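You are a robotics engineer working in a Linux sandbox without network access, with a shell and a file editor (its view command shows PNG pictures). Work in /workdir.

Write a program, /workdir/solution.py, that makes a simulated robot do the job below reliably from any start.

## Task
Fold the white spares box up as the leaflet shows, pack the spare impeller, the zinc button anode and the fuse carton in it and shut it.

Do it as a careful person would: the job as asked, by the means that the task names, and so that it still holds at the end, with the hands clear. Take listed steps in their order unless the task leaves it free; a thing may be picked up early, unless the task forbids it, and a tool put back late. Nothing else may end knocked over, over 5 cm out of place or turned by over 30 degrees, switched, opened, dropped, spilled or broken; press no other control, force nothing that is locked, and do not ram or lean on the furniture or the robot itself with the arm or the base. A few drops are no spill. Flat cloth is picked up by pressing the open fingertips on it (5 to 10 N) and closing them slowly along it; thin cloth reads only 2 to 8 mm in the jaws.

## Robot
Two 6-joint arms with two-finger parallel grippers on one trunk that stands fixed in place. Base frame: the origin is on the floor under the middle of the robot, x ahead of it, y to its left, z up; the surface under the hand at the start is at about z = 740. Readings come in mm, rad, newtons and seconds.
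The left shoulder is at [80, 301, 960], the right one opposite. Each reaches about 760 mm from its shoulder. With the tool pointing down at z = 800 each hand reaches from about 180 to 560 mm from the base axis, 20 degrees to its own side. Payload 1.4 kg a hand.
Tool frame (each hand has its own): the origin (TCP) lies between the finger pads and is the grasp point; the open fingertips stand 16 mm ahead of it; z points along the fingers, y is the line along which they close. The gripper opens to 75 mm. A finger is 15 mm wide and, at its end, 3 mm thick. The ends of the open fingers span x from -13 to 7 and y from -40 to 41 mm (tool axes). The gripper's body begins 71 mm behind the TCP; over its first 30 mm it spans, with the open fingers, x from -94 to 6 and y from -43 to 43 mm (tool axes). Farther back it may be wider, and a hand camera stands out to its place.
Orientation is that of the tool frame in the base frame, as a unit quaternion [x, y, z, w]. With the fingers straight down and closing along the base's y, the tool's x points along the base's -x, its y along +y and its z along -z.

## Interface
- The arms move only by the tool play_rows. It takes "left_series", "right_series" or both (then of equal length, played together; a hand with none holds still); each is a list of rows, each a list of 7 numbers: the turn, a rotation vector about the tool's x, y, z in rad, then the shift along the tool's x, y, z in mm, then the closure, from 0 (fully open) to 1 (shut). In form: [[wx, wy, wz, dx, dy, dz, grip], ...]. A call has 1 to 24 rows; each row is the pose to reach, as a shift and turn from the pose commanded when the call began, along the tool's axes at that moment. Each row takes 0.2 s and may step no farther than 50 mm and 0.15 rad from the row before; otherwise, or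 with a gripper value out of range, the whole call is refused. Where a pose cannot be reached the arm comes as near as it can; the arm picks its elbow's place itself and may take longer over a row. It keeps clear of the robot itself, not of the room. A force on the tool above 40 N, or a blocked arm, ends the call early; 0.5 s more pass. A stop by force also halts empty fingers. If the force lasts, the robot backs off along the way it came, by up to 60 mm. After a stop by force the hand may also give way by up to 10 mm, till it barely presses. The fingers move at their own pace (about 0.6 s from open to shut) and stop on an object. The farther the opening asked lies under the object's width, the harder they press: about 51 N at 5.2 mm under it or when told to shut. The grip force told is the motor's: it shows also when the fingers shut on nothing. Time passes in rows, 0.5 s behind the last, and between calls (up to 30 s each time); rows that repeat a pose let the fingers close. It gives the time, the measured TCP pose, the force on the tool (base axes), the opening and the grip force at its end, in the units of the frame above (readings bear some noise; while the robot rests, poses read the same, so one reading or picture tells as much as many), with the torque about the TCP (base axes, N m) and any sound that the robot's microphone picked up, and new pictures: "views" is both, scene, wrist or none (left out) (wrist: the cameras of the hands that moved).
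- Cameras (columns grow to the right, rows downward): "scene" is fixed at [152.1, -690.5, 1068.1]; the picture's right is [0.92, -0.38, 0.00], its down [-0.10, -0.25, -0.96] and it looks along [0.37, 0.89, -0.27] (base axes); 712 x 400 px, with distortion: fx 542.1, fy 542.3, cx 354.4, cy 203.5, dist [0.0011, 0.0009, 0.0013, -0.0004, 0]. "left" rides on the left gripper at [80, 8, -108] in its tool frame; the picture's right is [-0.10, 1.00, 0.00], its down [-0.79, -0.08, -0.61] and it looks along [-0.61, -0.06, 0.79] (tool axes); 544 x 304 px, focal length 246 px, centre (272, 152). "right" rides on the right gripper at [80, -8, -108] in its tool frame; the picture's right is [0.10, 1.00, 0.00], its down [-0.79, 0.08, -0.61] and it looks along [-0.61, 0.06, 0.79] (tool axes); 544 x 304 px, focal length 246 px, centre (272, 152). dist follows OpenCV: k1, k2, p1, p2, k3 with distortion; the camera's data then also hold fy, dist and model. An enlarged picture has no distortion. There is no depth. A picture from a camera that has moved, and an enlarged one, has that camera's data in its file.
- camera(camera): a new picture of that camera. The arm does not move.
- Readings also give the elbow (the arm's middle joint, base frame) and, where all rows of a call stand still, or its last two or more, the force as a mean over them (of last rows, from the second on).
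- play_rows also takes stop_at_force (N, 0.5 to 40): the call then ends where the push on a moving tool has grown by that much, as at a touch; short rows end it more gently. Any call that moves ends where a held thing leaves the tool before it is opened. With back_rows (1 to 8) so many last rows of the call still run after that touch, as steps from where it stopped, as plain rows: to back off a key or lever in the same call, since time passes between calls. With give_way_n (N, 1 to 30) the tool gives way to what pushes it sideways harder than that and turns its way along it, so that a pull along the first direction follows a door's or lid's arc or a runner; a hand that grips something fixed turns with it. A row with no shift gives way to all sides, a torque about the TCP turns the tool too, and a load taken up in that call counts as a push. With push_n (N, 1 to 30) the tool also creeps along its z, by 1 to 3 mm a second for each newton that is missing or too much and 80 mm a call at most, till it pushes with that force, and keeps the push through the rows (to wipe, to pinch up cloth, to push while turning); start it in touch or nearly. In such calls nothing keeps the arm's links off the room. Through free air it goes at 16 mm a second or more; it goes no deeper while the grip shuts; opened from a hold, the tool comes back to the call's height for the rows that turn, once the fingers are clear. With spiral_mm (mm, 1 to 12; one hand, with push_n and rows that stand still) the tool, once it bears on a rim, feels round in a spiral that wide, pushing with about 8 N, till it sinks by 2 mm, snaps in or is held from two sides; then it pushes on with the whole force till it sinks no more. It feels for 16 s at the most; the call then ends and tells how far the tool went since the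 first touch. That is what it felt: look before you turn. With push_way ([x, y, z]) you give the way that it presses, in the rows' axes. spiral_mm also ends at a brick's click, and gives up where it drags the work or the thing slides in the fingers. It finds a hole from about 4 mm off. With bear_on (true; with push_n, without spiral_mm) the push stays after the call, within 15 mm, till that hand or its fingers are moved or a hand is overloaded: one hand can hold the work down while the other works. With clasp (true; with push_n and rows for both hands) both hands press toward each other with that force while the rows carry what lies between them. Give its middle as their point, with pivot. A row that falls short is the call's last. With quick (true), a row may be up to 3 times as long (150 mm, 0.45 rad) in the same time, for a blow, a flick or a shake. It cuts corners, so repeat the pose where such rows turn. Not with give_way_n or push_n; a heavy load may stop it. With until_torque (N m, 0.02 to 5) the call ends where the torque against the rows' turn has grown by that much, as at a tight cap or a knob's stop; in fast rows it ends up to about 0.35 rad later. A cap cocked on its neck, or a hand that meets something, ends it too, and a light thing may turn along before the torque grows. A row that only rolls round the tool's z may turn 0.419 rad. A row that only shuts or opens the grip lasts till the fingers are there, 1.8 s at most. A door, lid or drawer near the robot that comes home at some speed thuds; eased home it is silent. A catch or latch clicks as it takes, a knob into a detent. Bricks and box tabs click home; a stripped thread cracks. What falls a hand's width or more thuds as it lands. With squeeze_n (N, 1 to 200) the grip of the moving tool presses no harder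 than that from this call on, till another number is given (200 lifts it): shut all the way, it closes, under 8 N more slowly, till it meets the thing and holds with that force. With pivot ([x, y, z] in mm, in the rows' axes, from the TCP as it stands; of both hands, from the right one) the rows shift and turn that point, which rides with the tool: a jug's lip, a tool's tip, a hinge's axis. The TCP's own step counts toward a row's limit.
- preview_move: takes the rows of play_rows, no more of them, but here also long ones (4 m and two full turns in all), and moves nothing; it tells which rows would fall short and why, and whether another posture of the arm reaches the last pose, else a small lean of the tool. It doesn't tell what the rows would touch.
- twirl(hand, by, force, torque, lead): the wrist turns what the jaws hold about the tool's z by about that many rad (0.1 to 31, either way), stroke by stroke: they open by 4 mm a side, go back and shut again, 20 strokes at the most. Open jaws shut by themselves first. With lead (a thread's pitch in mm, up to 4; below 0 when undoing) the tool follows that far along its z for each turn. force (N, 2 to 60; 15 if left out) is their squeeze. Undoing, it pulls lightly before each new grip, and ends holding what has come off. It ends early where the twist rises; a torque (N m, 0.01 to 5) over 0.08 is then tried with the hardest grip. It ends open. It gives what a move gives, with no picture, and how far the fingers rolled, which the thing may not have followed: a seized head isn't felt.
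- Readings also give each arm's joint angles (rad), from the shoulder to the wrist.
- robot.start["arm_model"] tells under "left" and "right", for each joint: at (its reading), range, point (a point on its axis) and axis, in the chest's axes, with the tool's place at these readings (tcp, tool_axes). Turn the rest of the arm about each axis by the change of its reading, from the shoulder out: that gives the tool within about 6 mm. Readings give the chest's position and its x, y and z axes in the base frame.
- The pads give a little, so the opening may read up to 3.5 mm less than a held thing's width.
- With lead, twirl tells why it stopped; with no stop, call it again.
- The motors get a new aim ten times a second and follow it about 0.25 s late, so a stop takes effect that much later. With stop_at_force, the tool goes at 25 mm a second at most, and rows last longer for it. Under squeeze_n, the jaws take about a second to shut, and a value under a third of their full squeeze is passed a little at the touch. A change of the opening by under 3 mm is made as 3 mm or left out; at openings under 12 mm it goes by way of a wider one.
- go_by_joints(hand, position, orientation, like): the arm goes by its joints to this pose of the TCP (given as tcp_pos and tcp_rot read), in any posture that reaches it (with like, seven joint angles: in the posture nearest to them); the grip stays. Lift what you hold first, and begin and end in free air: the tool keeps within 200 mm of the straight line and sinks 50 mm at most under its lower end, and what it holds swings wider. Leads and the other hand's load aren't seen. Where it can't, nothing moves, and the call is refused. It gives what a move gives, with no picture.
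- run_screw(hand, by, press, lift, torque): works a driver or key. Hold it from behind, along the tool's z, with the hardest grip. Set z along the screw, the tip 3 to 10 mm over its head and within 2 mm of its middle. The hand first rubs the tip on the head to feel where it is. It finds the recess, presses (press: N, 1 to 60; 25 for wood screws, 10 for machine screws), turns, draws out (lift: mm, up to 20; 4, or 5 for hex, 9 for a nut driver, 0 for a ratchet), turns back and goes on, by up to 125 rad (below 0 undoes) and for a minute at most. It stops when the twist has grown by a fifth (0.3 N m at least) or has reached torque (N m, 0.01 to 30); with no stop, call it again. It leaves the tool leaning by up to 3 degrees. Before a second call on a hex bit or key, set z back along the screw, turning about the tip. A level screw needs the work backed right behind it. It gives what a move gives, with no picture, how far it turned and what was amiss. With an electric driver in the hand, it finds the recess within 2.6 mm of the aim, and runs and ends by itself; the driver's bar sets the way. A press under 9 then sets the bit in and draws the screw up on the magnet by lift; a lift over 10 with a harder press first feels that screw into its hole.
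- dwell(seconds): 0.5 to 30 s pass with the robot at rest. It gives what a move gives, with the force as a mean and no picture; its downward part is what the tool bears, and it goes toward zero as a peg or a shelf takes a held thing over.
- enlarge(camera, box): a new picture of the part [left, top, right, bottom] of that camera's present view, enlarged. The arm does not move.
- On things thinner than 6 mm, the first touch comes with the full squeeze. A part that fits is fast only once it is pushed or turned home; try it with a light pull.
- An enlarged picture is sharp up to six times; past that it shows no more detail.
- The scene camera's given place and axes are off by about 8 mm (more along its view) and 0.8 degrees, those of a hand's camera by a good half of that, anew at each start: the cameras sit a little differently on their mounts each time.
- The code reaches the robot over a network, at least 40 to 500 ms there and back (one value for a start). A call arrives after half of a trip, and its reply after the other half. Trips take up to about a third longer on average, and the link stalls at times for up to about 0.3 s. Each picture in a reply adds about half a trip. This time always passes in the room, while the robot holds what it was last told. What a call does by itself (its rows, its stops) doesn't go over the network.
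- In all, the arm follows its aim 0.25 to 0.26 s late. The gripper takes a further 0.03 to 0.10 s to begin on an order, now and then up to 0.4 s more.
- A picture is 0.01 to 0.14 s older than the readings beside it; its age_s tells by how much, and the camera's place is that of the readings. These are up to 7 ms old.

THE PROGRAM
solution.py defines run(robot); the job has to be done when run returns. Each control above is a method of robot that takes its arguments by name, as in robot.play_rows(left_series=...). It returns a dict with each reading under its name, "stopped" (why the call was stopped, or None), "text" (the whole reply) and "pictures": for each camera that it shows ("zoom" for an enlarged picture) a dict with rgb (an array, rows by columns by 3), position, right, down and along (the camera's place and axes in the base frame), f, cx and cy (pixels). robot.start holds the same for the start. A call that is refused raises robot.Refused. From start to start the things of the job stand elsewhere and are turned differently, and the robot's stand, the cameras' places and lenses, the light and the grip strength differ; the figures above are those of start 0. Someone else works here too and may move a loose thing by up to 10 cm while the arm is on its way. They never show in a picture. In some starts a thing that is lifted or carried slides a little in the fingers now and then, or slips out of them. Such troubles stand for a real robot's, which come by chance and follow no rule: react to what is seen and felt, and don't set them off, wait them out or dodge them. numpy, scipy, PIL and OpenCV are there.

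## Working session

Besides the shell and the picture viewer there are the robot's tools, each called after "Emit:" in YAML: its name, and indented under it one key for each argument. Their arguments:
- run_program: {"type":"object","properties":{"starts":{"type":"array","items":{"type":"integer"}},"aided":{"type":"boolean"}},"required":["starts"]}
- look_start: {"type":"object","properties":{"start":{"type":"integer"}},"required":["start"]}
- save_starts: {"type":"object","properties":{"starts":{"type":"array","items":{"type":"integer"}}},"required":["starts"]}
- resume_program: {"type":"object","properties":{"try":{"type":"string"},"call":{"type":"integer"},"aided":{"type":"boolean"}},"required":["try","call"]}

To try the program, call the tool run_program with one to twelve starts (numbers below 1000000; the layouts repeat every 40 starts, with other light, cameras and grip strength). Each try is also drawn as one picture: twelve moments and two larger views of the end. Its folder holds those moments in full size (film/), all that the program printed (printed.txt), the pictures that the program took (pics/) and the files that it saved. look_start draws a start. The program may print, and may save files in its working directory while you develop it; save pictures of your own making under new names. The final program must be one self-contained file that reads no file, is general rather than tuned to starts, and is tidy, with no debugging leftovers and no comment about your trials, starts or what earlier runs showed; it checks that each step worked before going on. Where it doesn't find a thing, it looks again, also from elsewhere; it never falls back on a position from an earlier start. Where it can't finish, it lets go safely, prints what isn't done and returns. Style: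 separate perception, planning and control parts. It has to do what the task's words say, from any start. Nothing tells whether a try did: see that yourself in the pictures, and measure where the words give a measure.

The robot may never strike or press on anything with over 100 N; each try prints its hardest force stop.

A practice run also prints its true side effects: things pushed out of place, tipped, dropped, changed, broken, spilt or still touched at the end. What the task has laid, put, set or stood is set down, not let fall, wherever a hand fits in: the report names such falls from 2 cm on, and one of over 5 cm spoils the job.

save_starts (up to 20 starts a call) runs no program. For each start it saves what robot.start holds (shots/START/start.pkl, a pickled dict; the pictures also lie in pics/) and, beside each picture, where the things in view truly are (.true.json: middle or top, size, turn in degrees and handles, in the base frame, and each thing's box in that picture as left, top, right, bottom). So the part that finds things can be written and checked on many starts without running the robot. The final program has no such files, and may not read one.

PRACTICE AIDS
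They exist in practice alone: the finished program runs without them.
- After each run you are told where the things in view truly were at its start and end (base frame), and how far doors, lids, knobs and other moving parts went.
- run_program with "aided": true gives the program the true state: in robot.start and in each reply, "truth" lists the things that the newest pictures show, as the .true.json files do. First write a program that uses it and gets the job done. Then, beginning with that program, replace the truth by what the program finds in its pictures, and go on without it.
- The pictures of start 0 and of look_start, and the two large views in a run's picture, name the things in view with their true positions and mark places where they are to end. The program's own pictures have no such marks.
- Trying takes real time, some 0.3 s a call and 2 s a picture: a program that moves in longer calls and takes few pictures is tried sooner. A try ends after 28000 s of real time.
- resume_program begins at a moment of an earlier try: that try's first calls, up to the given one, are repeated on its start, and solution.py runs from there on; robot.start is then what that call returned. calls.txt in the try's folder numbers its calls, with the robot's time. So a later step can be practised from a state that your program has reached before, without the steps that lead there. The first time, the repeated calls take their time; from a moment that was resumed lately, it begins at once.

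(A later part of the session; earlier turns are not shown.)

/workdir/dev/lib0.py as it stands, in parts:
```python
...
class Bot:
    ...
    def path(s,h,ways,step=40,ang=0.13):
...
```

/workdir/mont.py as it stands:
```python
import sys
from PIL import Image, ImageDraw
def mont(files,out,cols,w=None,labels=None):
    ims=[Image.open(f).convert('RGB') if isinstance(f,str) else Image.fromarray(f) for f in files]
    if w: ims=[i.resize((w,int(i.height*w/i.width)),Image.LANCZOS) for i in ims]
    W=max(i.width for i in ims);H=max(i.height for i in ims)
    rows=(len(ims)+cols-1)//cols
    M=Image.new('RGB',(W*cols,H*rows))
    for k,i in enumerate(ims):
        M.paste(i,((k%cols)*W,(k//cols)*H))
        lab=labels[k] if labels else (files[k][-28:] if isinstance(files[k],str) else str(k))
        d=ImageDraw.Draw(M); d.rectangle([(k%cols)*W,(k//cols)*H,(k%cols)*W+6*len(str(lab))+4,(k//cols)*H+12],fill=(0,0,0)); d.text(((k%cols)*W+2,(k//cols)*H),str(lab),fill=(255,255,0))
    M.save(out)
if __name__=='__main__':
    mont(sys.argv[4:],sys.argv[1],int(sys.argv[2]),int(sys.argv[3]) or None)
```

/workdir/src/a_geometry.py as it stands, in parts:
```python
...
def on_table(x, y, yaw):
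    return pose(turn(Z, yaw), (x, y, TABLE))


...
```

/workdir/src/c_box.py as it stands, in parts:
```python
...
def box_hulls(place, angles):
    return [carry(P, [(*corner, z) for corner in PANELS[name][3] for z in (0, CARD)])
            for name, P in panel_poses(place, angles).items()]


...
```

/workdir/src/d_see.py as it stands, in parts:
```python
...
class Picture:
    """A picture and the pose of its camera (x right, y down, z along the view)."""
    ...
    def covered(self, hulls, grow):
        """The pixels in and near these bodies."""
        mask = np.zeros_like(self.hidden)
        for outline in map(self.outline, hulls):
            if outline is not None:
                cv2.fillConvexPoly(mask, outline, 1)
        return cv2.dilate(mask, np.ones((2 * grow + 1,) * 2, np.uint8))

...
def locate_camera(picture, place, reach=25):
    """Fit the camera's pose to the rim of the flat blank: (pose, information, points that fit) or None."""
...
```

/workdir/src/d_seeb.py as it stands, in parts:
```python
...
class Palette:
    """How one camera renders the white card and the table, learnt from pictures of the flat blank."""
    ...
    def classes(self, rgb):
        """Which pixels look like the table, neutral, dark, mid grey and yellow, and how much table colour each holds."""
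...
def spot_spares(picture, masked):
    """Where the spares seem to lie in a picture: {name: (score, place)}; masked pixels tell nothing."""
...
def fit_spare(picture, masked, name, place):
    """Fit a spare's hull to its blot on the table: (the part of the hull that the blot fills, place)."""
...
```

```bash
cd /workdir && cat runs/053_start35/log.txt; cat src/d_seeb.py; ls runs/053_start35 runs/053_start35/pics | head -80
```

```text
STAGE 0 look over the table call 0 clock 0 08:46:04
  calibrate left 2-15 (347,49,-178.7) true (354,55,-178.0) misfit 1.01 tips True
  calibrate right 23-37 (347,50,-178.5) true (354,55,-178.0) misfit 0.81 tips True
  spares 47 r carton(413,-430,141.0) err[1.7 0.5]
  spares 49 l
  spares 51 r
  spares 53 r impeller(311,354,0.0) err[ 1.4 -0.9] anode(402,284,0.0) err[-1.  -3.1]
  spares 55 l
  spares 57 l
  spares 59 l anode(404,290,0.0) err[1.  2.9]
  spares 61 r carton(414,-430,141.0) err[2.7 1.5]
  spares 63 r
  spares 65 r
  spares 67 l
  spares 69 l
  spares 71 l anode(400,288,0.0) err[-2.5  0.9]
  spares 73 r
  spares 75 r carton(411,-432,140.2) err[-0.3 -1. ]
  spares 77 l
  spares 79 r carton(414,-430,141.8) err[2.2 1.5]
  spares 81 r
  spares 83 l
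  spares 85 l
  spares 87 l
  spares 89 r carton(411,-432,139.5) err[-0.3 -1. ]
  spares 91 r
  spares 93 r
FAILED look over the table Traceback (most recent call last):
  File "solution.py", line 2487, in run
    log(f"STAGE {k} {what} call {r.calls} clock {job.arms.reply['clock']:.0f} {time.strftime('%H:%M:%S')}"); action()
                                                                                                             ~~~~~~^^
  File "solution.py", line 2108, in survey
    self.find_spare(name)
    ~~~~~~~~~~~~~~~^^^^^^
  File "solution.py", line 2022, in find_spare
    raise Trouble(f"the {name} is not to be found")
sol.Trouble: the impeller is not to be found


def log_colour(rgb):
    """For each pixel: red against green, green against blue, and brightness, all as logarithms."""
    g = np.log(cv2.GaussianBlur(rgb, (0, 0), 0.9).astype(np.float32) + 4)
    return np.dstack([g[..., 0] - g[..., 1], g[..., 1] - g[..., 2], g.mean(-1)])


class Palette:
    """How one camera renders the white card and the table, learnt from pictures of the flat blank."""

    def __init__(self, pictures, place):
        rim, outward = BLANK_RIM
        around = rim + 22 * outward - CARD * Z

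        def colour(points):
            points = carry(place, points)
            return np.median(np.vstack([sample(log_colour(p.rgb), p.project(points)[0])[p.clear(points)] for p in pictures]), 0)

        self.white, self.table = colour(rim - 15 * outward), colour(around[~on_blank(around, 12)])

    def classes(self, rgb):
        """Which pixels look like the table, neutral, dark, mid grey and yellow, and how much table colour each holds."""
        colour = log_colour(rgb)
        red, yellow = np.moveaxis((colour - self.white)[..., :2], -1, 0)
        warm = (red + yellow) / (self.table - self.white)[:2].sum()
        hue = cv2.GaussianBlur(yellow - red - warm * ((self.table - self.white) @ (-1, 1, 0)), (0, 0), 1.5)
        level = colour[..., 2] - self.table[2]
        neutral = (np.abs(warm) < 0.45) & (np.abs(hue) < 0.2)
        tan = (rgb[..., 0] - np.exp(self.white[:2].sum()) * rgb[..., 2]).astype(np.float32)
        tan = np.clip(tan / np.percentile(tan, 90).clip(15), 0, 1.2)
        return {"tan": tan, "table": (warm > 0.55) & (warm < 1.6) & (np.abs(hue) < 0.06) & (level > -1.0), "bare": np.abs(hue) < 0.035,
                "neutral": neutral, "dark": level < -0.75, "grey": neutral & (level > -0.75),
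                "yellow": (yellow > 0.45) & (hue > 0.3)}


class Bench:
    """A plan of the table, from the votes of many pictures."""

    CELL, LOW, SHAPE = 5.0, np.array([-50.0, -900.0]), (220, 360)

    def __init__(self, blank):
        self.blank = blank
        self.grid = np.stack(np.meshgrid(*map(np.arange, self.SHAPE), indexing="ij"), -1) * self.CELL + self.LOW
        self.points = np.concatenate([self.grid, np.full(self.SHAPE + (1,), TABLE)], -1)
        self.votes = {name: np.zeros(self.SHAPE, np.float32) for name in ("all", "table", "neutral")}

    def add(self, picture):
        rays = self.points - picture.pose[:3, 3]
        steep = -rays[..., 2] / np.linalg.norm(rays, axis=-1)
        weight = picture.clear(self.points) * (steep > 0.2) * steep
        card = on_blank(carry(inverse(self.blank), self.points), 8)
        pixels = picture.project(self.points)[0]
        self.votes["all"] += weight * ~card
        for name, image in (("table", picture.classes["table"] & picture.classes["bare"]), ("neutral", picture.classes["neutral"])):
            self.votes[name] += weight * ~card * sample(image.astype(np.float32), pixels)

    def share(self, name):
        return self.votes[name] / (self.votes["all"] + 0.2)

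    def leaflet(self):
        """The middle of the leaflet's foot, with x pointing to its back."""
        half = LEAFLET_SIZE[0] / 2
        x, y = np.meshgrid(*[np.arange(-50, 51) * self.CELL] * 2, indexing="ij")
        body = ((x > 0) & (x < 90) & (np.abs(y) < half)).astype(np.float32)
        around = ((x > -35) & (x < 25) & (np.abs(y) < half + 35)) * (1 - body)
        table, neutral = self.share("table"), self.share("neutral")
        found = []
        for yaw in range(-80, 81, 2):
            M = cv2.getRotationMatrix2D((50, 50), yaw, 1)
            score = sum(cv2.filter2D(image, -1, cv2.warpAffine(kernel.astype(np.float32), M, (101, 101)), borderType=cv2.BORDER_CONSTANT)
                        for image, kernel in ((neutral - 3 * table, body), (2 * table - neutral, around)))
            score[np.hypot(*np.moveaxis(self.grid, -1, 0)) < 380] = -np.inf
            i = np.unravel_index(score.argmax(), score.shape)
            found.append((float(score[i]) / body.sum(), *self.grid[i], yaw))
        score, x, y, yaw = max(found)
        return on_table(x, y, yaw) if score > 0.5 else None

    def outline(self):
        """The rectangle that the table fills."""
        seen = self.votes["all"] / (self.votes["all"] + 0.2)
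        evidence = self.share("table") + self.share("neutral") - 0.6 * seen
        away = np.linalg.norm(self.grid - self.blank[:2, 3], axis=-1)

        def limit(along, within, start):
            bins = np.clip((along[within] - start) / self.CELL + 1, 0, 200).astype(int)
            sums = np.cumsum(np.bincount(bins, evidence[within], 201))
            return sums.max(), start + self.CELL * sums.argmax()

        found = []
        for yaw in range(-60, 61, 2):
            x, y = np.moveaxis(self.grid @ turn(Z, yaw)[:2, :2], -1, 0)
            x0, y0 = self.blank[:2, 3] @ turn(Z, yaw)[:2, :2]
            score, near = limit(-x, away < 480, 60 - x0)
            within = (x > 20 - near) & (x < 400 - near)
            found.append((score - 3 * abs(yaw), yaw, -near, -limit(-y, within, 250 - y0)[1], limit(y, within, 250 + y0)[1]))
        return Table(*max(found)[1:])


def spot_spares(picture, masked):
    """Where the spares seem to lie in a picture: {name: (score, place)}; masked pixels tell nothing."""
    cell, low = 4.0, np.array([60.0, -850.0])
    grid = np.stack(np.meshgrid(np.arange(200), np.arange(425), indexing="ij"), -1) * cell + low
    points = np.concatenate([grid, np.full(grid.shape[:2] + (1,), TABLE + 12)], -1)
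    rays = points - picture.pose[:3, 3]
    pixels = picture.project(points)[0]
    seen = picture.shows(points) & (sample(masked, pixels) == 0) & (-rays[..., 2] > 0.3 * np.linalg.norm(rays, axis=-1))
    radius = np.hypot(*np.meshgrid(*[np.arange(-18, 19) * cell] * 2))

    def mean(image, inner, outer):
        kernel = ((radius >= inner) & (radius <= outer)).astype(np.float32)
        return cv2.filter2D((image * seen).astype(np.float32), -1, kernel / kernel.sum(), borderType=cv2.BORDER_CONSTANT)

    plan = {name: sample(image.astype(np.float32), pixels) for name, image in picture.classes.items()}
    other, found = 1 - plan["table"], {}
    for name, (_, colour, *_) in SPARES.items():
        if name == "carton":
            score = np.minimum(2.5 * mean(plan[colour], 0, 30), mean(other, 0, 22)) - 2.5 * mean(other, 56, 70)
        else:
            score = mean(plan[colour], 0, 19) - 2.5 * mean(other, 42, 56)
        score -= 1.5 * np.maximum(0, 0.6 - mean(plan["table"], 44, 66))
        i = np.unravel_index(score.argmax(), score.shape)
        if score[i] > 0.45:
            found[name] = float(score[i]), on_table(*grid[i], 0)
    return found


def fit_spare(picture, masked, name, place):
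    """Fit a spare's hull to its blot on the table: (the part of the hull that the blot fills, place)."""
    hull, zoom = SPARES[name].hull, 2
    corners = picture.project(carry(place, drum(52 if name == "carton" else 36, 52 if name == "carton" else 36, 22)))[0]
    low, high = np.clip([corners.min(0), corners.max(0) + 1], 0, picture.size).astype(int)
    window = np.s_[low[1]:high[1], low[0]:high[0]]
    blot = ~picture.classes["table"][window] & (masked[window] == 0) & (picture.covered([carry(place, 1.4 * drum(38, 38, 16))], 0)[window] > 0)
    blot = cv2.GaussianBlur(cv2.resize(blot.astype(np.float32), None, fx=zoom, fy=zoom), (0, 0), 0.08 * (high - low).mean())

    def filled(x):
        pixels = (picture.project(carry(on_table(*x), hull))[0] - low + 0.5) * zoom - 0.5
        outline = cv2.convexHull(np.round(8 * pixels).astype(np.int32))
        shape = cv2.fillConvexPoly(np.zeros(blot.shape, np.uint8), outline, 255, cv2.LINE_AA, 3) / 255.0
        return float((blot * shape).sum() / max(shape.sum(), cv2.contourArea(outline) / 64))

    x = max((np.array([*place[:2, 3], yaw]) for yaw in (range(0, 180, 12) if name == "carton" else [0])), key=filled)
    moves = np.vstack([np.zeros(3)] + [s * e for e in np.diag([1, 1, 1.5])[:3 if name == "carton" else 2] for s in (1, -1)])
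    for step in (4, 4, 2, 2, 2, 1, 1, 1, 1, 0.5, 0.5, 0.5):
        x = max(x + step * moves, key=filled)
    return filled(x), on_table(*x)

runs/053_start35:
calls.txt
film
film.png
log.txt
pics
printed.txt
sent.pkl
solution.py

runs/053_start35/pics:
000_left.json
000_left.png
000_right.json
000_right.png
000_scene.json
000_scene.png
002_scene.json
002_scene.png
006_left.json
006_left.png
008_left.json
008_left.png
011_left.json
011_left.png
013_left.json
013_left.png
016_left.json
016_left.png
018_left.json
018_left.png
021_left.json
021_left.png
023_left.json
023_left.png
026_left.json
026_left.png
028_left.json
028_left.png
033_right.json
033_right.png
036_right.json
036_right.png
038_right.json
038_right.png
042_right.json
042_right.png
045_right.json
045_right.png
047_right.json
047_right.png
050_right.json
050_right.png
052_right.json
052_right.png
055_right.json
055_right.png
057_right.json
057_right.png
060_right.json
060_right.png
062_left.json
062_left.png
065_right.json
065_right.png
067_right.json
067_right.png
069_left.json
069_left.png
072_left.json
072_left.png
074_left.json
074_left.png
076_right.json
076_right.png
079_right.json
079_right.png
081_right.json
081_right.png
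083_left.json
```

```bash
cd /workdir && cat src/e_plan.py src/e_planc.py
```

```text
# =============================================================================
# Planning
# =============================================================================

BEAM = (np.array([-100.0, -440.0, 795.0]), np.array([165.0, 440.0, 860.0]))

PARK = {hand: np.array([SIDE[hand] * 0.9, 0.0, 1.6, 1.4, 0.0, 0.0]) for hand in HANDS}


def make_finger():
    points = []
    for z in (16, 12, 8, 3, -3, -10, -17, -24, -32, -40, -48, -58):
        far = np.interp(-z, [-16, 0, 21, 32, 41, 47], [-6, -19, -40, -56, -75, -95])
        thick = np.interp(-z, [-16, 10, 50], [3, 6, 22.5])
        points += [(x, y, z) for x in np.linspace(far, 6.5, int((6.5 - far) / 9) + 2) for y in (0, thick)]
    return np.array(points)


FINGER = make_finger()
PALM_PARTS = [box_surface((-95, -44, -100), (7, 44, -60), 14), box_surface((-76, -32, -190), (-12, 32, -100), 22),
              box_surface((66, -21, -129), (94, 21, -101), 14), box_surface((-12, -8, -135), (66, 8, -115), 16)]
PALM = np.vstack(PALM_PARTS)


def hand_points(width):
    """Points on the fingers and on the rest of the hand, in the tool's axes."""
    finger = FINGER + (0, width / 2, 0)
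    return np.vstack([finger, finger * (1, -1, 1)]), PALM


def arm_balls(hand, T):
    """Centres and radii of balls that fill the arm behind the hand."""
    _, elbow, wrist, knuckle = arm_chain(hand, solve_arm(hand, T)[0])[0]
    centres = np.vstack([np.linspace(elbow, wrist, 7), np.linspace(wrist, knuckle, 3)])
    return centres, np.r_[[42.0] * 7, 48, 55, 55]


def robot_hulls(hands, camera):
    """Point sets whose hulls cover what a camera can see of the robot."""
    ball = box_surface((-1, -1, -1), (1, 1, 1), 1)
    ball /= np.linalg.norm(ball, axis=1)[:, None]
    hulls = [box_surface(*BEAM, 40)]
    for hand, (T, width) in hands.items():
        finger = FINGER + (0, width / 2, 0)
        parts = [part * (1, side, 1) for side in (1, -1) for part in (finger[finger[:, 2] >= -10], finger[finger[:, 2] <= -10])]
        parts.append(box_surface((-95, -width / 2 - 27, -80), (4, width / 2 + 27, -52), 14))
        hulls += [carry(T, part) for part in parts + PALM_PARTS[:1 if hand == camera else 4]]
        if hand != camera:
            joints = [arm_base(hand) - 100 * Z, *arm_chain(hand, solve_arm(hand, T)[0])[0]]
            hulls += [np.vstack([a + 55 * ball, b + 55 * ball]) for a, b in zip(joints, joints[1:])]
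    return hulls


def hands_apart(poses, widths):
    """The least distance between the two arms."""
    clouds = []
    for hand in HANDS:
        points = carry(poses[hand], np.vstack(hand_points(widths[hand]))[::3])
        centres, radii = arm_balls(hand, poses[hand])
        clouds.append((np.vstack([points, centres]), np.r_[np.zeros(len(points)), radii]))
    (a, ra), (b, rb) = clouds
    return float((cdist(a, b) - ra[:, None] - rb).min())


MARGIN = {"beam": 24.0, "table": 10.0, "leaflet": 18.0, "spares": 10.0, "arm": 22.0}


def spare_distance(name, place, points):
    points, hull = carry(inverse(place), points), SPARES[name].hull
    if name == "carton":
        return box_distance(points, hull.min(0), hull.max(0))
    return np.maximum(np.linalg.norm(points[:, :2], axis=1) - SPARES[name].radius, points[:, 2] - hull[:, 2].max())


def placed(rot, tool_point, at):
    return pose(rot, at - rot @ np.asarray(tool_point, float))


def backed(T, by):
    return shifted(T, -by * T[:3, 2])


def ends(sign):
    return "+" if sign > 0 else "-"


class Layout:
    """Where the box and the things around it are, and the poses that follow from that."""

    def __init__(self, place):
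        self.angles, self.leaflet, self.table = dict.fromkeys(CREASES, 0.0), None, None
        self.spares, self.load = {}, dict.fromkeys(HANDS, np.zeros((0, 3)))
        self.set_place(place)

    def set_place(self, place):
        """u points away from the robot across the box, v from the lid to the front wall."""
        self.place, self.far = place, int(np.sign(place[0, 0]))
        self.u, self.v = self.far * place[:3, 0], -place[:3, 1]
        self.front_hand, self.lid_hand = HANDS if self.v[1] > 0 else HANDS[::-1]

    def spot(self, u, v, z):
        return self.place[:3, 3] + u * self.u + v * self.v + z * Z

    def tilt(self, camera, lean_u=0.0, lean_v=0.0):
        """A tool pointing down with its camera to that side, its top then leant along u and v."""
        return turn(np.cross(Z, self.v), lean_v) @ turn(np.cross(Z, self.u), lean_u) @ axes(-Z, camera)

    def panel(self, name, **changes):
        return panel_poses(self.place, {**self.angles, **changes})[name]

    def clearances(self, hand, T, width, panels, other=None):
        """How far an arm keeps from each obstacle, beyond the margin that it needs."""
        points = carry(T, np.vstack([*hand_points(width), self.load[hand]]))
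        centres, radii = arm_balls(hand, T)
        points, radii = np.vstack([points, centres]), np.r_[np.zeros(len(points)), radii]
        found = {"beam": box_distance(points, *BEAM), "table": points[:, 2] - TABLE}
        if self.leaflet is not None:
            found["leaflet"] = leaflet_distance(self.leaflet, points)
        if self.spares:
            found["spares"] = np.min([spare_distance(name, place, points) for name, place in self.spares.items()], 0)
        found.update({name: panel_distance(name, P, points) for name, P in panels.items()})
        out = {name: float((d - radii).min()) - MARGIN.get(name, 10.0) for name, d in found.items()}
        if other is not None:
            out["arm"] = hands_apart({hand: T, opposite(hand): other[0]}, {hand: width, opposite(hand): other[1]}) - MARGIN["arm"]
        return out

    def route(self, model, start, goal, width, other):
        """Joint angles to pass through from start to goal, as clear of everything as the two ends allow."""
        panels = panel_poses(self.place, self.angles)
        tools = [model.tool(q) for q in (start, goal)]
        at_ends = [self.clearances(model.hand, T, width, panels, other) for T in tools]
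        known = {}

        def leg(a, b):
            key = a.tobytes() + b.tobytes()
            if key not in known:
                worst = 0.0
                for q in np.linspace(a, b, 3 + int(np.abs(b - a).max() / 0.07))[1:]:
                    T = model.tool(q)
                    away = [0.15 * gap(T, end)[0] for end in tools]
                    for name, c in self.clearances(model.hand, T, width, panels, other).items():
                        worst = min(worst, c - min(0.0, *(e[name] + d - 2 for e, d in zip(at_ends, away))))
                known[key] = worst
            return known[key]

        def stops(T):
            poses = [backed(T, 50), shifted(T, 60 * Z), shifted(backed(T, 40), 60 * Z), shifted(T, 120 * Z)]
            return [[]] + [[q] for q, room in map(model.joints_for, poses) if room > 0]

        def cost(way):
            return sum(np.abs(b - a).max() + 0.2 for a, b in zip(way, way[1:]))

        chance = np.random.default_rng(0)
        middles = [np.clip((start + goal) / 2 + chance.normal([0, -0.25, -0.1, 0, 0, 0], 0.3), JOINT_LOW + 0.05, JOINT_HIGH - 0.05)
                   for _ in range(12)]
        ways = [[start, *a, *m, *b, goal] for a in stops(tools[0]) for b in stops(tools[1])
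                for m in [[]] + [[q] for q in middles + [PARK[model.hand]]]]
        best, best_score = None, -np.inf
        for way in sorted(ways, key=cost):
            score = 0.0
            for a, b in zip(way, way[1:]):
                score = min(score, leg(a, b)) if score > best_score else score
            if score > best_score:
                best, best_score = way, score
            if best_score >= 0:
                break
        self.tight = best_score
        return best[1:]

    def blank_views(self, model, seed):
        """Joint angles, varied in every joint, from which the hand's camera looks at the flat blank."""
        chance, other = np.random.default_rng(seed), opposite(model.hand)
        parked = forward(other, PARK[other]), OPENING
        for _ in range(6000):
            at = carry(self.place, chance.uniform((-90, -170, 70), (70, 270, 160)))
            azimuth = azimuth_of(at - arm_base(model.hand))
            pitch, lean, roll = chance.uniform((-50, -35, -100), (20, 35, 100))
            T = pose(turn(Z, azimuth) @ turn(Y, pitch) @ turn(X, lean) @ turn(Z, roll) @ DOWN, at)
            camera = T @ model.mount
            if camera[2, 2] > -0.6 or camera[2, 3] < TABLE + 150:
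                continue
            x, y, _ = carry(inverse(self.place), camera[:3, 3] + camera[:3, 2] * (TABLE - camera[2, 3]) / camera[2, 2])
            q, room = model.joints_for(T)
            if abs(x) < 90 and -110 < y < 240 and room > 0.12:
                if min(self.clearances(model.hand, T, OPENING, {}, parked).values()) > 35:
                    yield q

    def viewpoints(self, model, target, distance, other):
        """Joint angles from which the hand's camera looks down on the target, the steepest and plainest first."""
        home, panels = azimuth_of(arm_base(model.hand) - target), panel_poses(self.place, self.angles)
        options = itertools.product((-25, -10, 5, 20), (0, 30, -30, 60, -60, 90, -90), (0, 18, -18))
        for pitch, azimuth, lean in sorted(options, key=lambda o: o[0] + 0.4 * abs(o[1]) + abs(o[2])):
            rot = turn(Z, home + azimuth) @ turn(Y, pitch) @ turn(X, lean) @ axes(-Z, X)
            T = placed(rot, carry(model.mount, distance * unit((0, -0.15, 1))), target)
            q, room = model.joints_for(T)
            if room > 0.05 and min(self.clearances(model.hand, T, OPENING, panels, other).values()) > 8:
                yield q

    def blind(self, picture):
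        """The pixels where the table cannot show, the box and the spares aside."""
        return picture.hidden | picture.covered([leaflet_hull(self.leaflet)], 3) | (1 - picture.covered([self.table.hull], 0))

    def box_view(self, model, hands, subject, taken):
        """Joint angles, unlike those taken already, from which the camera sees most of the box's rim."""
        corners = np.vstack(box_hulls(self.place, self.angles))
        target, size = (corners.min(0) + corners.max(0)) / 2, np.ptp(corners, axis=0).max()
        weights = np.array([4.0 if name in subject else 1.0 for name in PANELS])
        other, width = hands[opposite(model.hand)], hands[model.hand][1]

        def worth(q):
            picture = copy.copy(model.lens)
            picture.pose = model.tool(q) @ model.camera_mount()
            picture.hidden = picture.covered(robot_hulls({**hands, model.hand: (model.tool(q), width)}, model.hand), 4)
            picture.blind = self.blind(picture)
            counts = np.bincount(box_rim(picture, self.place, self.angles).panels, minlength=len(PANELS))
            return weights @ np.sqrt(counts) * min([1.0] + [np.abs(q - seen).max() for seen in taken])

        views = [q for farther in (0, 70) for q in self.viewpoints(model, target, 190 + 0.22 * size + farther, other)]
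        return max(views[::1 + len(views) // 40], key=worth, default=None)


# ----- The order of the steps, and where the box has to lie for them ----------

# holder: the arguments of hold_floor, or None for a grip on the front wall; plan(box, earlier tries) gives a script.
Step = collections.namedtuple("Step", "what site holder plan least")


def procedure(box):
    """The leaflet's steps; each is done when the creases have at least these angles."""
    front, lid, signs = box.front_hand, box.lid_hand, (box.far, -box.far)
    steps = [Step("raise the sides", "tray", (lid, 35, 35, 22), lambda box, again, s=s: raise_side(box, s, 4 + again),
                  {"side" + ends(s): 35}) for s in signs]
    steps += [Step("raise the sides", "tray", (lid, 55, 41, 22), lambda box, again, s=s: press_side(box, s),
                   {"side" + ends(s): 81}) for s in signs]
    steps += [Step(f"fold the {end} ears in", "tray", (holder, 115, 35, 18),
                   lambda box, again, end=end, s=s: fold_ear(box, end, s, 34 + 8 * again), {f"{end} ear{ends(s)}": 70})
              for end, holder in (("front", lid), ("back", front)) for s in signs]
    steps += [Step("raise the front wall", "tray", (lid, 58, 41, 22), lambda box, again: raise_front(box, 7 + again), {"front": 25}),
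              Step("lock the inner wall", "tray", (lid, 58, 41, 22), lambda box, again: roll_over(box), {"top": 80, "inner": 80}),
              Step("raise the back wall and the lid", "lid", None, lambda box, again: raise_lid(box), {"back": 24})]
    steps += [Step("fold the wings", "wing" + ends(s), None, lambda box, again, s=s: fold_wing(box, s), {"wing" + ends(s): 80})
              for s in signs[::-1]]
    return steps + [Step("fold the flap", "flap", None, lambda box, again: fold_flap(box), {"flap": 55})]


def holding(box, holder):
    return hold_front(box) if holder is None else hold_floor(box, *holder)


class Site:
    """Rates the places of the box for a group of scripts, by the room (mm) that the tightest pose leaves."""

    AMPLE = 14.0

    def __init__(self, box, models):
        self.box, self.models, self.poses, self.body = box, models, [], np.zeros((0, 3))

    def add(self, rehearsal, script):
        back = inverse(rehearsal.place)
        for hand, T, width in script.poses():
            if not self.poses or np.max(gap(back @ T, self.poses[-1][1])) > 8:
                self.poses.append((hand, back @ T, width))
        self.body = np.vstack([self.body, *box_hulls(np.eye(4), rehearsal.angles)])

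    def rate(self, place, to_beat=-np.inf):
        box = self.box
        floor = carry(place, [(*corner, 0) for corner in PANELS["floor"][3]])
        worst = min(self.AMPLE, 0.5 * (box.table.inset(floor).min() + 45), leaflet_distance(box.leaflet, carry(place, self.body)).min())
        for k, (hand, T, width) in enumerate(self.poses):
            if worst <= to_beat:
                self.poses.insert(0, self.poses.pop(max(k - 1, 0)))
                break
            room = box.clearances(hand, place @ T, width, {})
            worst = min(worst, 4 * (np.degrees(self.models[hand].joints_for(place @ T)[1]) - 1.5), room["beam"], room["leaflet"])
        return worst

    def choose(self, near):
        """Settle on the best place; of equally good ones, on the nearest to this one."""
        side, square = np.sign(near[0, 0]), 90 - 90 * np.sign(near[0, 0])
        grid = [on_table(x, -side * y, square + yaw) for x in range(330, 471, 14) for y in range(-80, 181, 20) for yaw in range(-24, 25, 6)]
        self.place, self.score = near, -np.inf

        def consider(places):
            for place in places:
                score = self.rate(place, self.score + 0.3)
                if score > self.score + 0.3:
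                    self.place, self.score = place, score

        consider(sorted(grid, key=lambda place: np.dot(gap(place, near), (1, 3))))
        for step in (8, 4, 4, 2):
            consider([on_table(*(np.r_[self.place[:2, 3], yaw_of(self.place)] + step * np.array(move) * (1, 1, 0.4)))
                      for move in itertools.product((0, -1, 1), repeat=3)])
        return self.place

    def will_do(self, place):
        return self.rate(place) > min(self.score - 3, 6)

    def footprint(self):
        """The points near the table that the box and the hands take up."""
        points = np.vstack([self.body, *(carry(T, np.vstack(hand_points(width))[::5]) for _, T, width in self.poses)])
        return carry(self.place, points[points[:, 2] < 40])


def plan_sites(box, models):
    """Rehearse the whole job and find a place for each group of steps."""
    rehearsal = copy.copy(box)
    rehearsal.angles, sites = dict(box.angles), collections.defaultdict(lambda: Site(box, models))

    def rehearse(site, script):
        sites[site].add(rehearsal, script)
        rehearsal.angles.update(script.result)

    for step in procedure(box):
        rehearse(step.site, holding(rehearsal, step.holder))
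        rehearse(step.site, step.plan(rehearsal, 0))
        if "inner" in step.least:
            rehearse(step.site, press_wall_top(rehearsal))
    for plan in (hold_front, stand_lid_up, tuck_flap):
        rehearse("shut", plan(rehearsal))
    place = box.place
    for site in sites.values():
        place = site.choose(place)
    return dict(sites)


def pitched(azimuth, pitch):
    """A tool pointing down, with its camera toward the azimuth and its top leant that way."""
    return turn(Z, azimuth) @ turn(Y, pitch) @ axes(-Z, X)


def slack(box, model, T, width, other=None, touching=()):
    """The least room that a pose near the table leaves, beyond the margins."""
    room = np.degrees(model.joints_for(T)[1])
    if room < 2:
        return 4 * (room - 2) - 20
    panels = {name: P for name, P in panel_poses(box.place, box.angles).items() if name not in touching}
    found = box.clearances(model.hand, T, width, panels, other)
    return min(4 * (room - 2), *(c + 8 * (name in panels or name == "spares") for name, c in found.items() if name != "table"))


def drag(box, models, target, force=12.0):
    """Scripts in which both hands press on flat card and slide it toward the target, and where it should get to."""
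    spots = {box.front_hand: (("front", 103), ("inner", 160), ("floor", 45)), box.lid_hand: (("lid", -205), ("back", -103), ("floor", -45))}
    flat = [name for name, P in panel_poses(box.place, box.angles).items() if P[2, 2] > 0.998]
    travel = np.linalg.norm(carry(target, BLANK_RIM[0]) - carry(box.place, BLANK_RIM[0]), axis=1).max()

    def press(hand, part, others):
        """The hand's poses along the way, if there are any."""
        options = itertools.product(range(3), (0, -55, 55), (0, 15, 28, 40), (0, 45, -45, 90, -90))
        for k, u, pitch, azimuth in sorted(options, key=lambda o: np.abs(o) @ (20, 0.2, 0.5, 0.1)):
            panel, v = spots[hand][k]
            point = carry(inverse(box.place), box.spot(u, v, CARD))
            points = np.array([carry(blend(box.place, target, s), point) for s in np.linspace(0, part, 4 + int(part * travel / 6))])
            rot = pitched(azimuth_of(arm_base(hand) - points.mean(0)) + azimuth, pitch)
            way = [placed(rot, (6 * (pitch > 0), 0, 16), p) for p in points]
            if panel in flat and box.table.inset(points).min() > 15 and all(
                    slack(box, models[hand], way[i], 0, others and (others[i], 0), flat) > 0 for i in (0, -1, len(way) // 2)):
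                return way
        return None

    for part in min(1.08, 230 / travel) * np.array([1, 0.6, 0.3]):
        first = press(box.front_hand, part, None)
        second = first and press(box.lid_hand, part, first)
        if second:
            scripts = Script(box.front_hand), Script(box.lid_hand)
            for script, way in zip(scripts, (first, second)):
                script.reach(shifted(way[0], 12 * Z), SHUT, 15)
            for aims, step in ((lambda way: [way[0], Aim(way[0], -force * Z)], 5),
                               (lambda way: [Aim(B, force * (0.35 * unit(B[:3, 3] - A[:3, 3] + 1e-3 * Z) - Z)) for A, B in zip(way, way[1:])], 9),
                               (lambda way: [Aim(way[-1], -force * Z)] * 2 + [way[-1], shifted(way[-1], 25 * Z)], 8)):
                scripts[1].move(aims(second), step, aims(first))
            return scripts, blend(box.place, target, 0.87 * part)
    raise Trouble("the hands cannot get at the card to slide it")


# ----- Carrying the spares ------------------------------------------------------

HOVER = 65.0
Transfer = collections.namedtuple("Transfer", "hand take put place")


def grasp_pose(at, azimuth, pitch):
    """The fingers on either side of a spare that stands at this point, just clear of what it stands on."""
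    T = placed(pitched(azimuth, pitch), (-3, 0, 8), at + 12 * Z)
    return shifted(T, (at[2] + 4 - carry(T, FINGER)[:, 2].min()) * Z)


def plan_transfer(box, models, name, place, target, along=None, hands=HANDS):
    """The easiest way to carry a spare to a point, with the hand's camera along a given line if need be; or None."""
    found = []
    for hand, pitch in itertools.product(hands, (0, 10, 20, 30, 41)):
        def easiest(at, azimuths, width):
            rated = []
            for azimuth, cost in azimuths:
                T = grasp_pose(at, azimuth, pitch)
                room = min(slack(box, models[hand], shifted(T, up * Z), width, touching=["floor"]) for up in (0, HOVER))
                if room > 0:
                    rated.append((cost - 3 * min(room, 6), azimuth))
            return min(rated, default=None)

        def any_way(at):
            return [(azimuth_of(arm_base(hand) - at) + a, 0.1 * abs(a)) for a in (0, 25, -25, 50, -50, 75, -75, 100, -100)]

        def lined_up(yaw, skews):
            return [(yaw + flip + a, abs(a)) for flip in (0, 180) for a in skews]

        at = place[:3, 3]
        take = easiest(at, lined_up(yaw_of(place), (0, 12, -12, 24, -24)) if name == "carton" else any_way(at), OPENING)
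        put = take and easiest(target, any_way(target) if along is None else
                               lined_up(azimuth_of(along), [0] if name == "carton" else (0, 20, -20)), SPARES[name].width + 10)
        if put:
            found.append((0.5 * pitch + take[0] + put[0], Transfer(hand, grasp_pose(at, take[1], pitch), grasp_pose(target, put[1], pitch),
                                                                   pose(turn(Z, put[1]), target))))
    return min(found, key=lambda f: f[0])[1] if found else None


def free_spots(box, bench, name, place, taken):
    """Bare points of the table, out of the way of the taken points and in easy reach, the handiest first."""
    radius, bare = SPARES[name].radius, (bench.share("table") > 0.5) | on_blank(carry(inverse(bench.blank), bench.points), 12)
    for other, at in {**box.spares, name: place}.items():
        bare |= spare_distance(other, at, bench.points.reshape(-1, 3)).reshape(bare.shape) < 25
    bare = cv2.blur(bare.astype(np.float32), (2 * int(radius / bench.CELL) + 3,) * 2) > 0.85
    points = bench.points[::4, ::4][bare[::4, ::4]]
    points = points[(box.table.inset(points) > radius + 10) & (leaflet_distance(box.leaflet, points) > radius + 25)]
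    room = cdist(points[:, :2], taken[:, :2]).min(1) - radius - 25
    for at in box.spares.values():
        room = np.minimum(room, np.linalg.norm(points - at[:3, 3], axis=1) - radius - 85)
    reach = np.min([np.linalg.norm(points - arm_base(hand) * (1, 1, 0) - TABLE * Z, axis=1) for hand in HANDS], 0)
    cost = (np.maximum(np.abs(reach - 380) - 80, 0) + 0.2 * np.linalg.norm(points - place[:3, 3], axis=1)
            - np.minimum(room, 40) - np.minimum(box.table.inset(points) - radius, 50))
    return points[room > 0][np.argsort(cost[room > 0])]
```

```bash
cd /workdir && cat src/d_see.py; cd runs/053_start35/pics; ls *.png | tr '\n' ' '; cd /workdir; python3 mont.py tmp.png 3 540 runs/053_start35/pics/06[029]_*.png runs/053_start35/pics/06[57]_*.png runs/053_start35/pics/07[24]_*.png runs/053_start35/pics/02[1368]_*.png
```

```text
# =============================================================================
# Perception
# =============================================================================

SEEN_TIPS = np.array([[6.0, -39.2, 15.0], [6.0, 39.2, 15.0]])


class Picture:
    """A picture and the pose of its camera (x right, y down, z along the view)."""

    def __init__(self, data, camera):
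        self.camera, self.rgb = camera, np.ascontiguousarray(data["rgb"][..., :3])
        rot = Rotation.from_matrix(np.column_stack([data["right"], data["down"], data["along"]]))
        self.pose = pose(rot.as_matrix(), data["position"])
        self.focal = np.array([data["f"], data.get("fy", data["f"])], float)
        self.centre = np.array([data["cx"], data["cy"]], float)
        self.dist = np.array(data.get("dist", np.zeros(5)), float)
        self.size = np.array(self.rgb.shape[1::-1])
        self.joints = self.classes = None
        # Masks: where the robot is, and where for any reason the table cannot show.
        self.hidden = self.blind = np.zeros(self.rgb.shape[:2], np.uint8)

    def project(self, points, camera=None):
        """Pixels and depths of points."""
        camera = self.pose if camera is None else camera
        d = (np.asarray(points, float) - camera[:3, 3]) @ camera[:3, :3]
        u = d[..., :2] / np.maximum(d[..., 2:], 1.0)
        if self.dist.any():
            k1, k2, p1, p2 = self.dist[:4]
            x, y = u[..., 0], u[..., 1]
            r = np.minimum(x * x + y * y, 2.0)
            k = 1 + k1 * r + k2 * r * r
            u = np.stack([x * k + 2 * p1 * x * y + p2 * (r + 2 * x * x),
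                          y * k + p1 * (r + 2 * y * y) + 2 * p2 * x * y], -1)
        return u * self.focal + self.centre, d[..., 2]

    def shows(self, points, border=3):
        u, depth = self.project(points)
        return (depth > 20) & (u > border).all(-1) & (u < self.size - 1 - border).all(-1)

    def outline(self, points):
        """The outline in the picture of the convex body with these points, as far as it is before the camera."""
        u, depth = self.project(points)
        u = np.clip(u[depth > 15], -3000, 3000)
        return cv2.convexHull(u.astype(np.int32)) if len(u) > 2 else None

    def covered(self, hulls, grow):
        """The pixels in and near these bodies."""
        mask = np.zeros_like(self.hidden)
        for outline in map(self.outline, hulls):
            if outline is not None:
                cv2.fillConvexPoly(mask, outline, 1)
        return cv2.dilate(mask, np.ones((2 * grow + 1,) * 2, np.uint8))

    def clear(self, points):
        """Which of the points are in the picture and not behind the robot."""
        return self.shows(points) & (sample(self.hidden, self.project(points)[0]) == 0)

    def on_level(self, pixels, z):
        """The points at height z that these pixels show."""
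        u = (np.asarray(pixels, float) - self.centre) / self.focal
        rays = np.concatenate([u, np.ones_like(u[..., :1])], -1) @ self.pose[:3, :3].T
        return self.pose[:3, 3] + rays * (z - self.pose[2, 3]) / rays[..., 2:]


def sample(image, pixels):
    pixels = np.asarray(pixels, np.float32)
    flat = pixels.reshape(-1, pixels.shape[-2], 2)
    out = cv2.remap(image, flat[..., 0], flat[..., 1], cv2.INTER_LINEAR, borderMode=cv2.BORDER_REPLICATE)
    return out.reshape(pixels.shape[:-1] + image.shape[2:])


def brownness(rgb):
    g = cv2.GaussianBlur(rgb, (0, 0), 1).astype(np.float32)
    return (g[..., 0] - g[..., 2]) / (g.sum(-1) + 30)


def whiteness(rgb):
    g = rgb.astype(np.float32)
    return 1.5 * g[..., 2] - 0.5 * g[..., 0]


def image_normals(picture, points, tangents, outward, camera=None):
    u = picture.project(points, camera)[0]
    t = picture.project(points + tangents, camera)[0] - u
    n = np.column_stack([t[:, 1], -t[:, 0]]) / (np.linalg.norm(t, axis=1)[:, None] + 1e-9)
    return u, n * np.sign(((picture.project(points + outward, camera)[0] - u) * n).sum(1))[:, None]


def peak(profiles, steps):
    """Place and height of each profile's highest point."""
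    k = profiles[:, 1:-1].argmax(1) + 1
    a, b, c = (profiles[np.arange(len(k)), k + i] for i in (-1, 0, 1))
    return steps[k] + (steps[1] - steps[0]) * np.clip(0.5 * (a - c) / np.minimum(a - 2 * b + c, -1e-3), -1, 1), b


def locate_camera(picture, place, reach=25):
    """Fit the camera's pose to the rim of the flat blank: (pose, information, points that fit) or None."""
    points, normals = carry(place, BLANK_RIM[0]), BLANK_RIM[1] @ place[:3, :3].T
    white, brown = whiteness(picture.rgb), brownness(picture.rgb)
    prior = np.diag(0.3 / np.array([25.0] * 3 + [0.1] * 3) ** 2)
    camera = picture.pose
    for radius in [r for r in (40, 25, 14, 8, 4, 3, 2) if r <= reach]:
        u, n = image_normals(picture, points, np.cross(normals, Z), normals, camera)
        steps = np.arange(-radius - 2, radius + 2.01, 0.5)
        levels = sample(white, u[:, None] + steps[:, None] * n[:, None])
        offset, drop = peak(levels[:, :-4] - levels[:, 4:], steps[2:-2])
        edge = u + offset[:, None] * n
        good = ((drop > 25) & (sample(brown, edge + 5 * n) > 0.06) & (picture.project(points, camera)[1] > 30)
                & (edge > 3).all(1) & (edge < picture.size - 4).all(1))
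        if good.sum() < 30:
            return None
        for _ in range(4):
            def misfit(x):
                return ((picture.project(points[good], camera @ nudge(x))[0] - edge[good]) * n[good]).sum(1)
            r = misfit(np.zeros(6))
            J = np.column_stack([(misfit(1e-4 * e) - r) / 1e-4 for e in np.eye(6)])
            weight = 1 / (1 + (r / max(0.4, radius / 6)) ** 2)
            D = inverse(picture.pose) @ camera
            H = J.T @ (J * weight[:, None]) + prior
            camera = camera @ nudge(-np.linalg.solve(H, J.T @ (weight * r) + prior @ np.r_[D[:3, 3], spin_of(D[:3, :3])]))
    fitting = int((np.abs(r) < 1).sum())
    return (camera, H, fitting) if fitting >= max(60, 0.8 * len(r)) else None


def blank_guesses(picture, count=4):
    """Likely places of the flat blank, best first, from the picture's colours on the table."""
    cell, low = 6.0, np.array([-150.0, -900.0])
    grid = np.stack(np.meshgrid(np.arange(220), np.arange(300), indexing="ij"), -1) * cell + low
    points = np.concatenate([grid, np.full(grid.shape[:2] + (1,), TABLE + CARD)], -1)
    u = picture.project(points)[0]
    brown, level = sample(brownness(picture.rgb), u), sample(picture.rgb.min(-1), u)
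    seen = picture.shows(points)
    bench = seen & (brown > 0.08)
    white = seen & (brown < 0.05) & (level > (1.25 * np.median(level[bench]) if bench.any() else 90))
    offsets = np.stack(np.meshgrid(*[np.arange(-58, 59)] * 2, indexing="ij"), -1) * cell
    body = on_blank(offsets).astype(np.float32)
    ring = on_blank(offsets, 22).astype(np.float32) - body
    on_body = white - 3.0 * bench.astype(np.float32)
    on_ring = 2.5 * bench - 2.5 * white.astype(np.float32)
    found = []
    for yaw in range(0, 360, 5):
        M = cv2.getRotationMatrix2D((58, 58), yaw, 1)
        score = sum(cv2.filter2D(image.astype(np.float32), -1, cv2.warpAffine(kernel, M, (117, 117)),
                                 borderType=cv2.BORDER_CONSTANT) for image, kernel in ((on_body, body), (on_ring, ring)))
        i = np.unravel_index(score.argmax(), score.shape)
        found.append((float(score[i]), *grid[i], yaw))
    guesses = []
    for _, x, y, yaw in sorted(found, reverse=True):
        if all(abs(wrap(yaw - yaw_of(g))) > 12 for g in guesses):
            guesses.append(on_table(x, y, yaw))
    return guesses[:count]


def find_blank(picture, guesses=None):
    """The blank's place and the camera's corrected pose, or None."""
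    best = None
    for guess in blank_guesses(picture) if guesses is None else guesses:
        fit = locate_camera(picture, guess, 14)
        if fit and (best is None or fit[2] > best[1][2]):
            best = guess, fit
    if best is None:
        return None
    guess, (camera, _, _) = best

    def moved(x):
        return shifted(about(guess[:3, 3], spin([0, 0, x[2]])), [x[0], x[1], 0])

    def misfit(x):
        D = inverse(picture.pose) @ moved(x) @ camera
        return np.r_[D[:3, 3] / 8.0, spin_of(D[:3, :3]) / 0.009]

    M = moved(least_squares(misfit, np.zeros(3)).x)
    return (M @ guess, M @ camera) if gap(M @ camera, picture.pose)[1] < 10 else None


def sight_blank(picture, place, reach):
    """The camera's pose in the blank's frame, and the information on it; or None."""
    fit = locate_camera(picture, place, reach)
    if fit is None and reach > 20:
        found = find_blank(picture)
        if found and abs(wrap(yaw_of(found[0]) - yaw_of(place))) < 20:
            nearer = copy.copy(picture)
            place, nearer.pose = found
            fit = locate_camera(nearer, place, 8)
    return fit and (inverse(place) @ fit[0], fit[1])


def find_fingertips(pictures, mount):
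    """The pixels of the two open fingertips, which stay dark while the background changes."""
    brightest = np.max([p.rgb.max(-1) for p in pictures], 0).astype(np.float32)
    tips = []
    for u in pictures[0].project(SEEN_TIPS, mount)[0]:
        corner = u.astype(int) - (26, 24)
        patch = cv2.resize(brightest[corner[1]:corner[1] + 52, corner[0]:corner[0] + 52], None, fx=4, fy=4,
                           interpolation=cv2.INTER_CUBIC)
        dark = patch < 0.5 * (np.percentile(patch, 3) + np.percentile(patch, 80))
        labels = cv2.connectedComponents(dark.astype(np.uint8))[1]
        if not labels[-1].any():
            return None
        rows, columns = np.nonzero(labels == np.bincount(labels[-1])[1:].argmax() + 1)
        if rows.min() == 0:
            return None
        end = rows < rows.min() + 10
        tips.append(corner + (np.array([columns[end].mean(), rows[end].mean()]) + 0.5) / 4 - 0.5)
    return pictures[0], np.array(tips)


000_left.png 000_right.png 000_scene.png 002_scene.png 006_left.png 008_left.png 011_left.png 013_left.png 016_left.png 018_left.png 021_left.png 023_left.png 026_left.png 028_left.png 033_right.png 036_right.png 038_right.png 042_right.png 045_right.png 047_right.png 050_right.png 052_right.png 055_right.png 057_right.png 060_right.png 062_left.png 065_right.png 067_right.png 069_left.png 072_left.png 074_left.png 076_right.png 079_right.png 081_right.png 083_left.png 086_left.png 088_left.png 090_right.png 093_right.png 095_left.png 097_right.png 100_right.png 102_left.png 104_left.png 107_left.png 109_right.png 111_right.png 114_right.png 
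```

View /workdir/tmp.png

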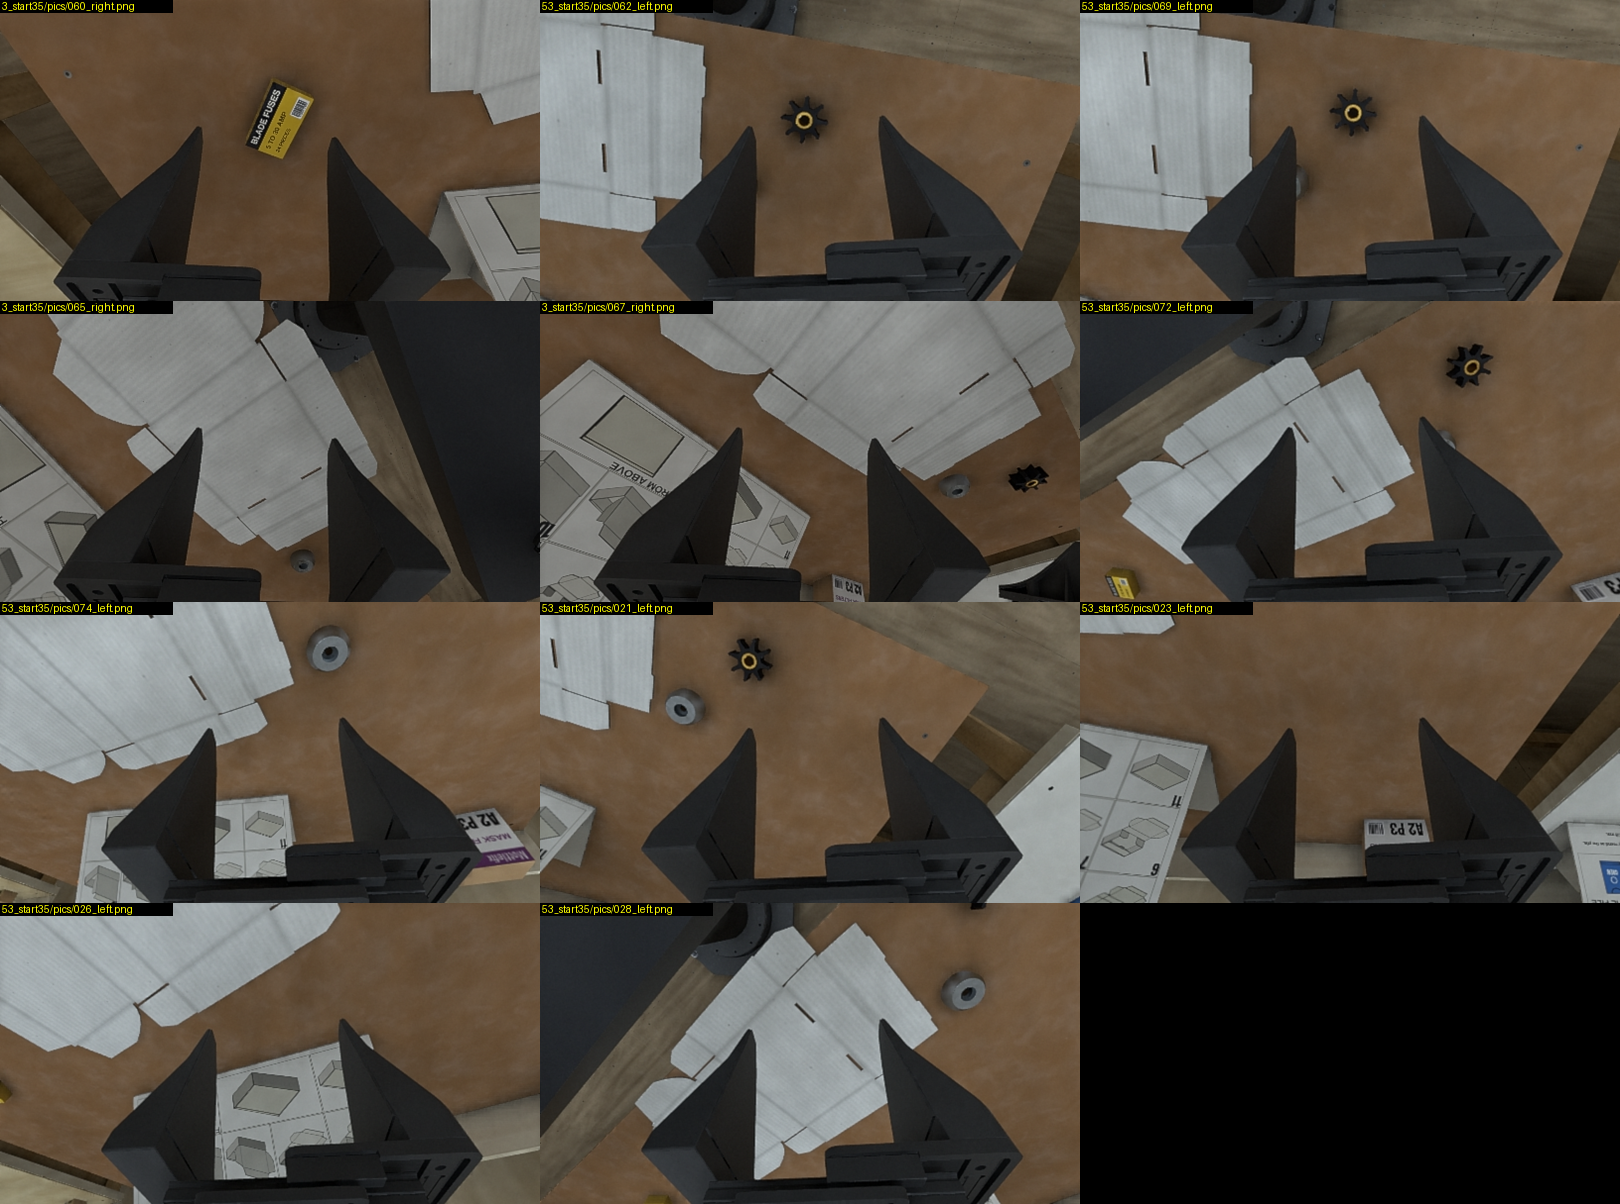

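```bash
cd /workdir && cat dev/lib.py; cat > dev/t_sp0.py <<'EOF'
import sys,json,glob; sys.path.insert(0,'dev')
from lib import *
from PIL import Image
def load(f):
    d=json.load(open(f[:-4]+'.json')); d['rgb']=np.array(Image.open(f)); return Picture(d,f.split('_')[-1][:-4])
R='runs/053_start35/pics/'
place=on_table(354,55,-178)
pics=[load(R+f'{k:03d}_left.png') for k in (6,8,11,13,16,18)]
for p in pics: 
    f=locate_camera(p,place,40)
    if f: p.pose=f[0]
pal=Palette(pics,place)
for k in (21,62,69,72):
    p=load(R+f'{k:03d}_left.png'); f=locate_camera(p,place,40)
    if f: p.pose=f[0]
    p.classes=pal.classes(p.rgb); m=p.covered(box_hulls(place,{}),3)
    for n,(s,pl) in spot_spares(p,m).items(): print(k,n,round(s,2),pl[:2,3],fit_spare(p,m,n,pl)[0])
EOF
python3 dev/t_sp0.py
```

```text
import sys,pickle,json,glob,os,numpy as np,cv2
_G={'__name__':'sol'}; exec(compile(''.join(open(f).read() for f in sorted(glob.glob('/workdir/src/[a-z]_*.py'))),'src','exec'),_G); globals().update({k:v for k,v in _G.items() if not k.startswith('__')})
np.set_printoptions(precision=2,suppress=True,linewidth=200)
def start(s): return pickle.load(open(f'/workdir/shots/{s}/start.pkl','rb'))
def things(s):
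    T={}
    for f in glob.glob(f'/workdir/shots/{s}/pics/*.true.json'):
        for t in json.load(open(f))['things']: T[t['name'].replace('white spares box','').strip()]=t
    return T
def loadpic(f):
    c=json.load(open(f.replace('.png','.json'))); c['rgb']=cv2.imread(f)[:,:,::-1]; return Picture(c,os.path.basename(f)[4:-4])
21 impeller 0.61 [316. 366.] 0.596045409352109
21 anode 0.94 [404. 294.] 0.8835719723909145
62 impeller 0.59 [316. 362.] 0.5189851137070054
72 impeller 0.71 [316. 358.] 0.6079953596686711
72 anode 0.73 [840. 470.] 0.9487600867249739
72 carton 0.77 [ 424. -414.] 0.9328921733821162
```

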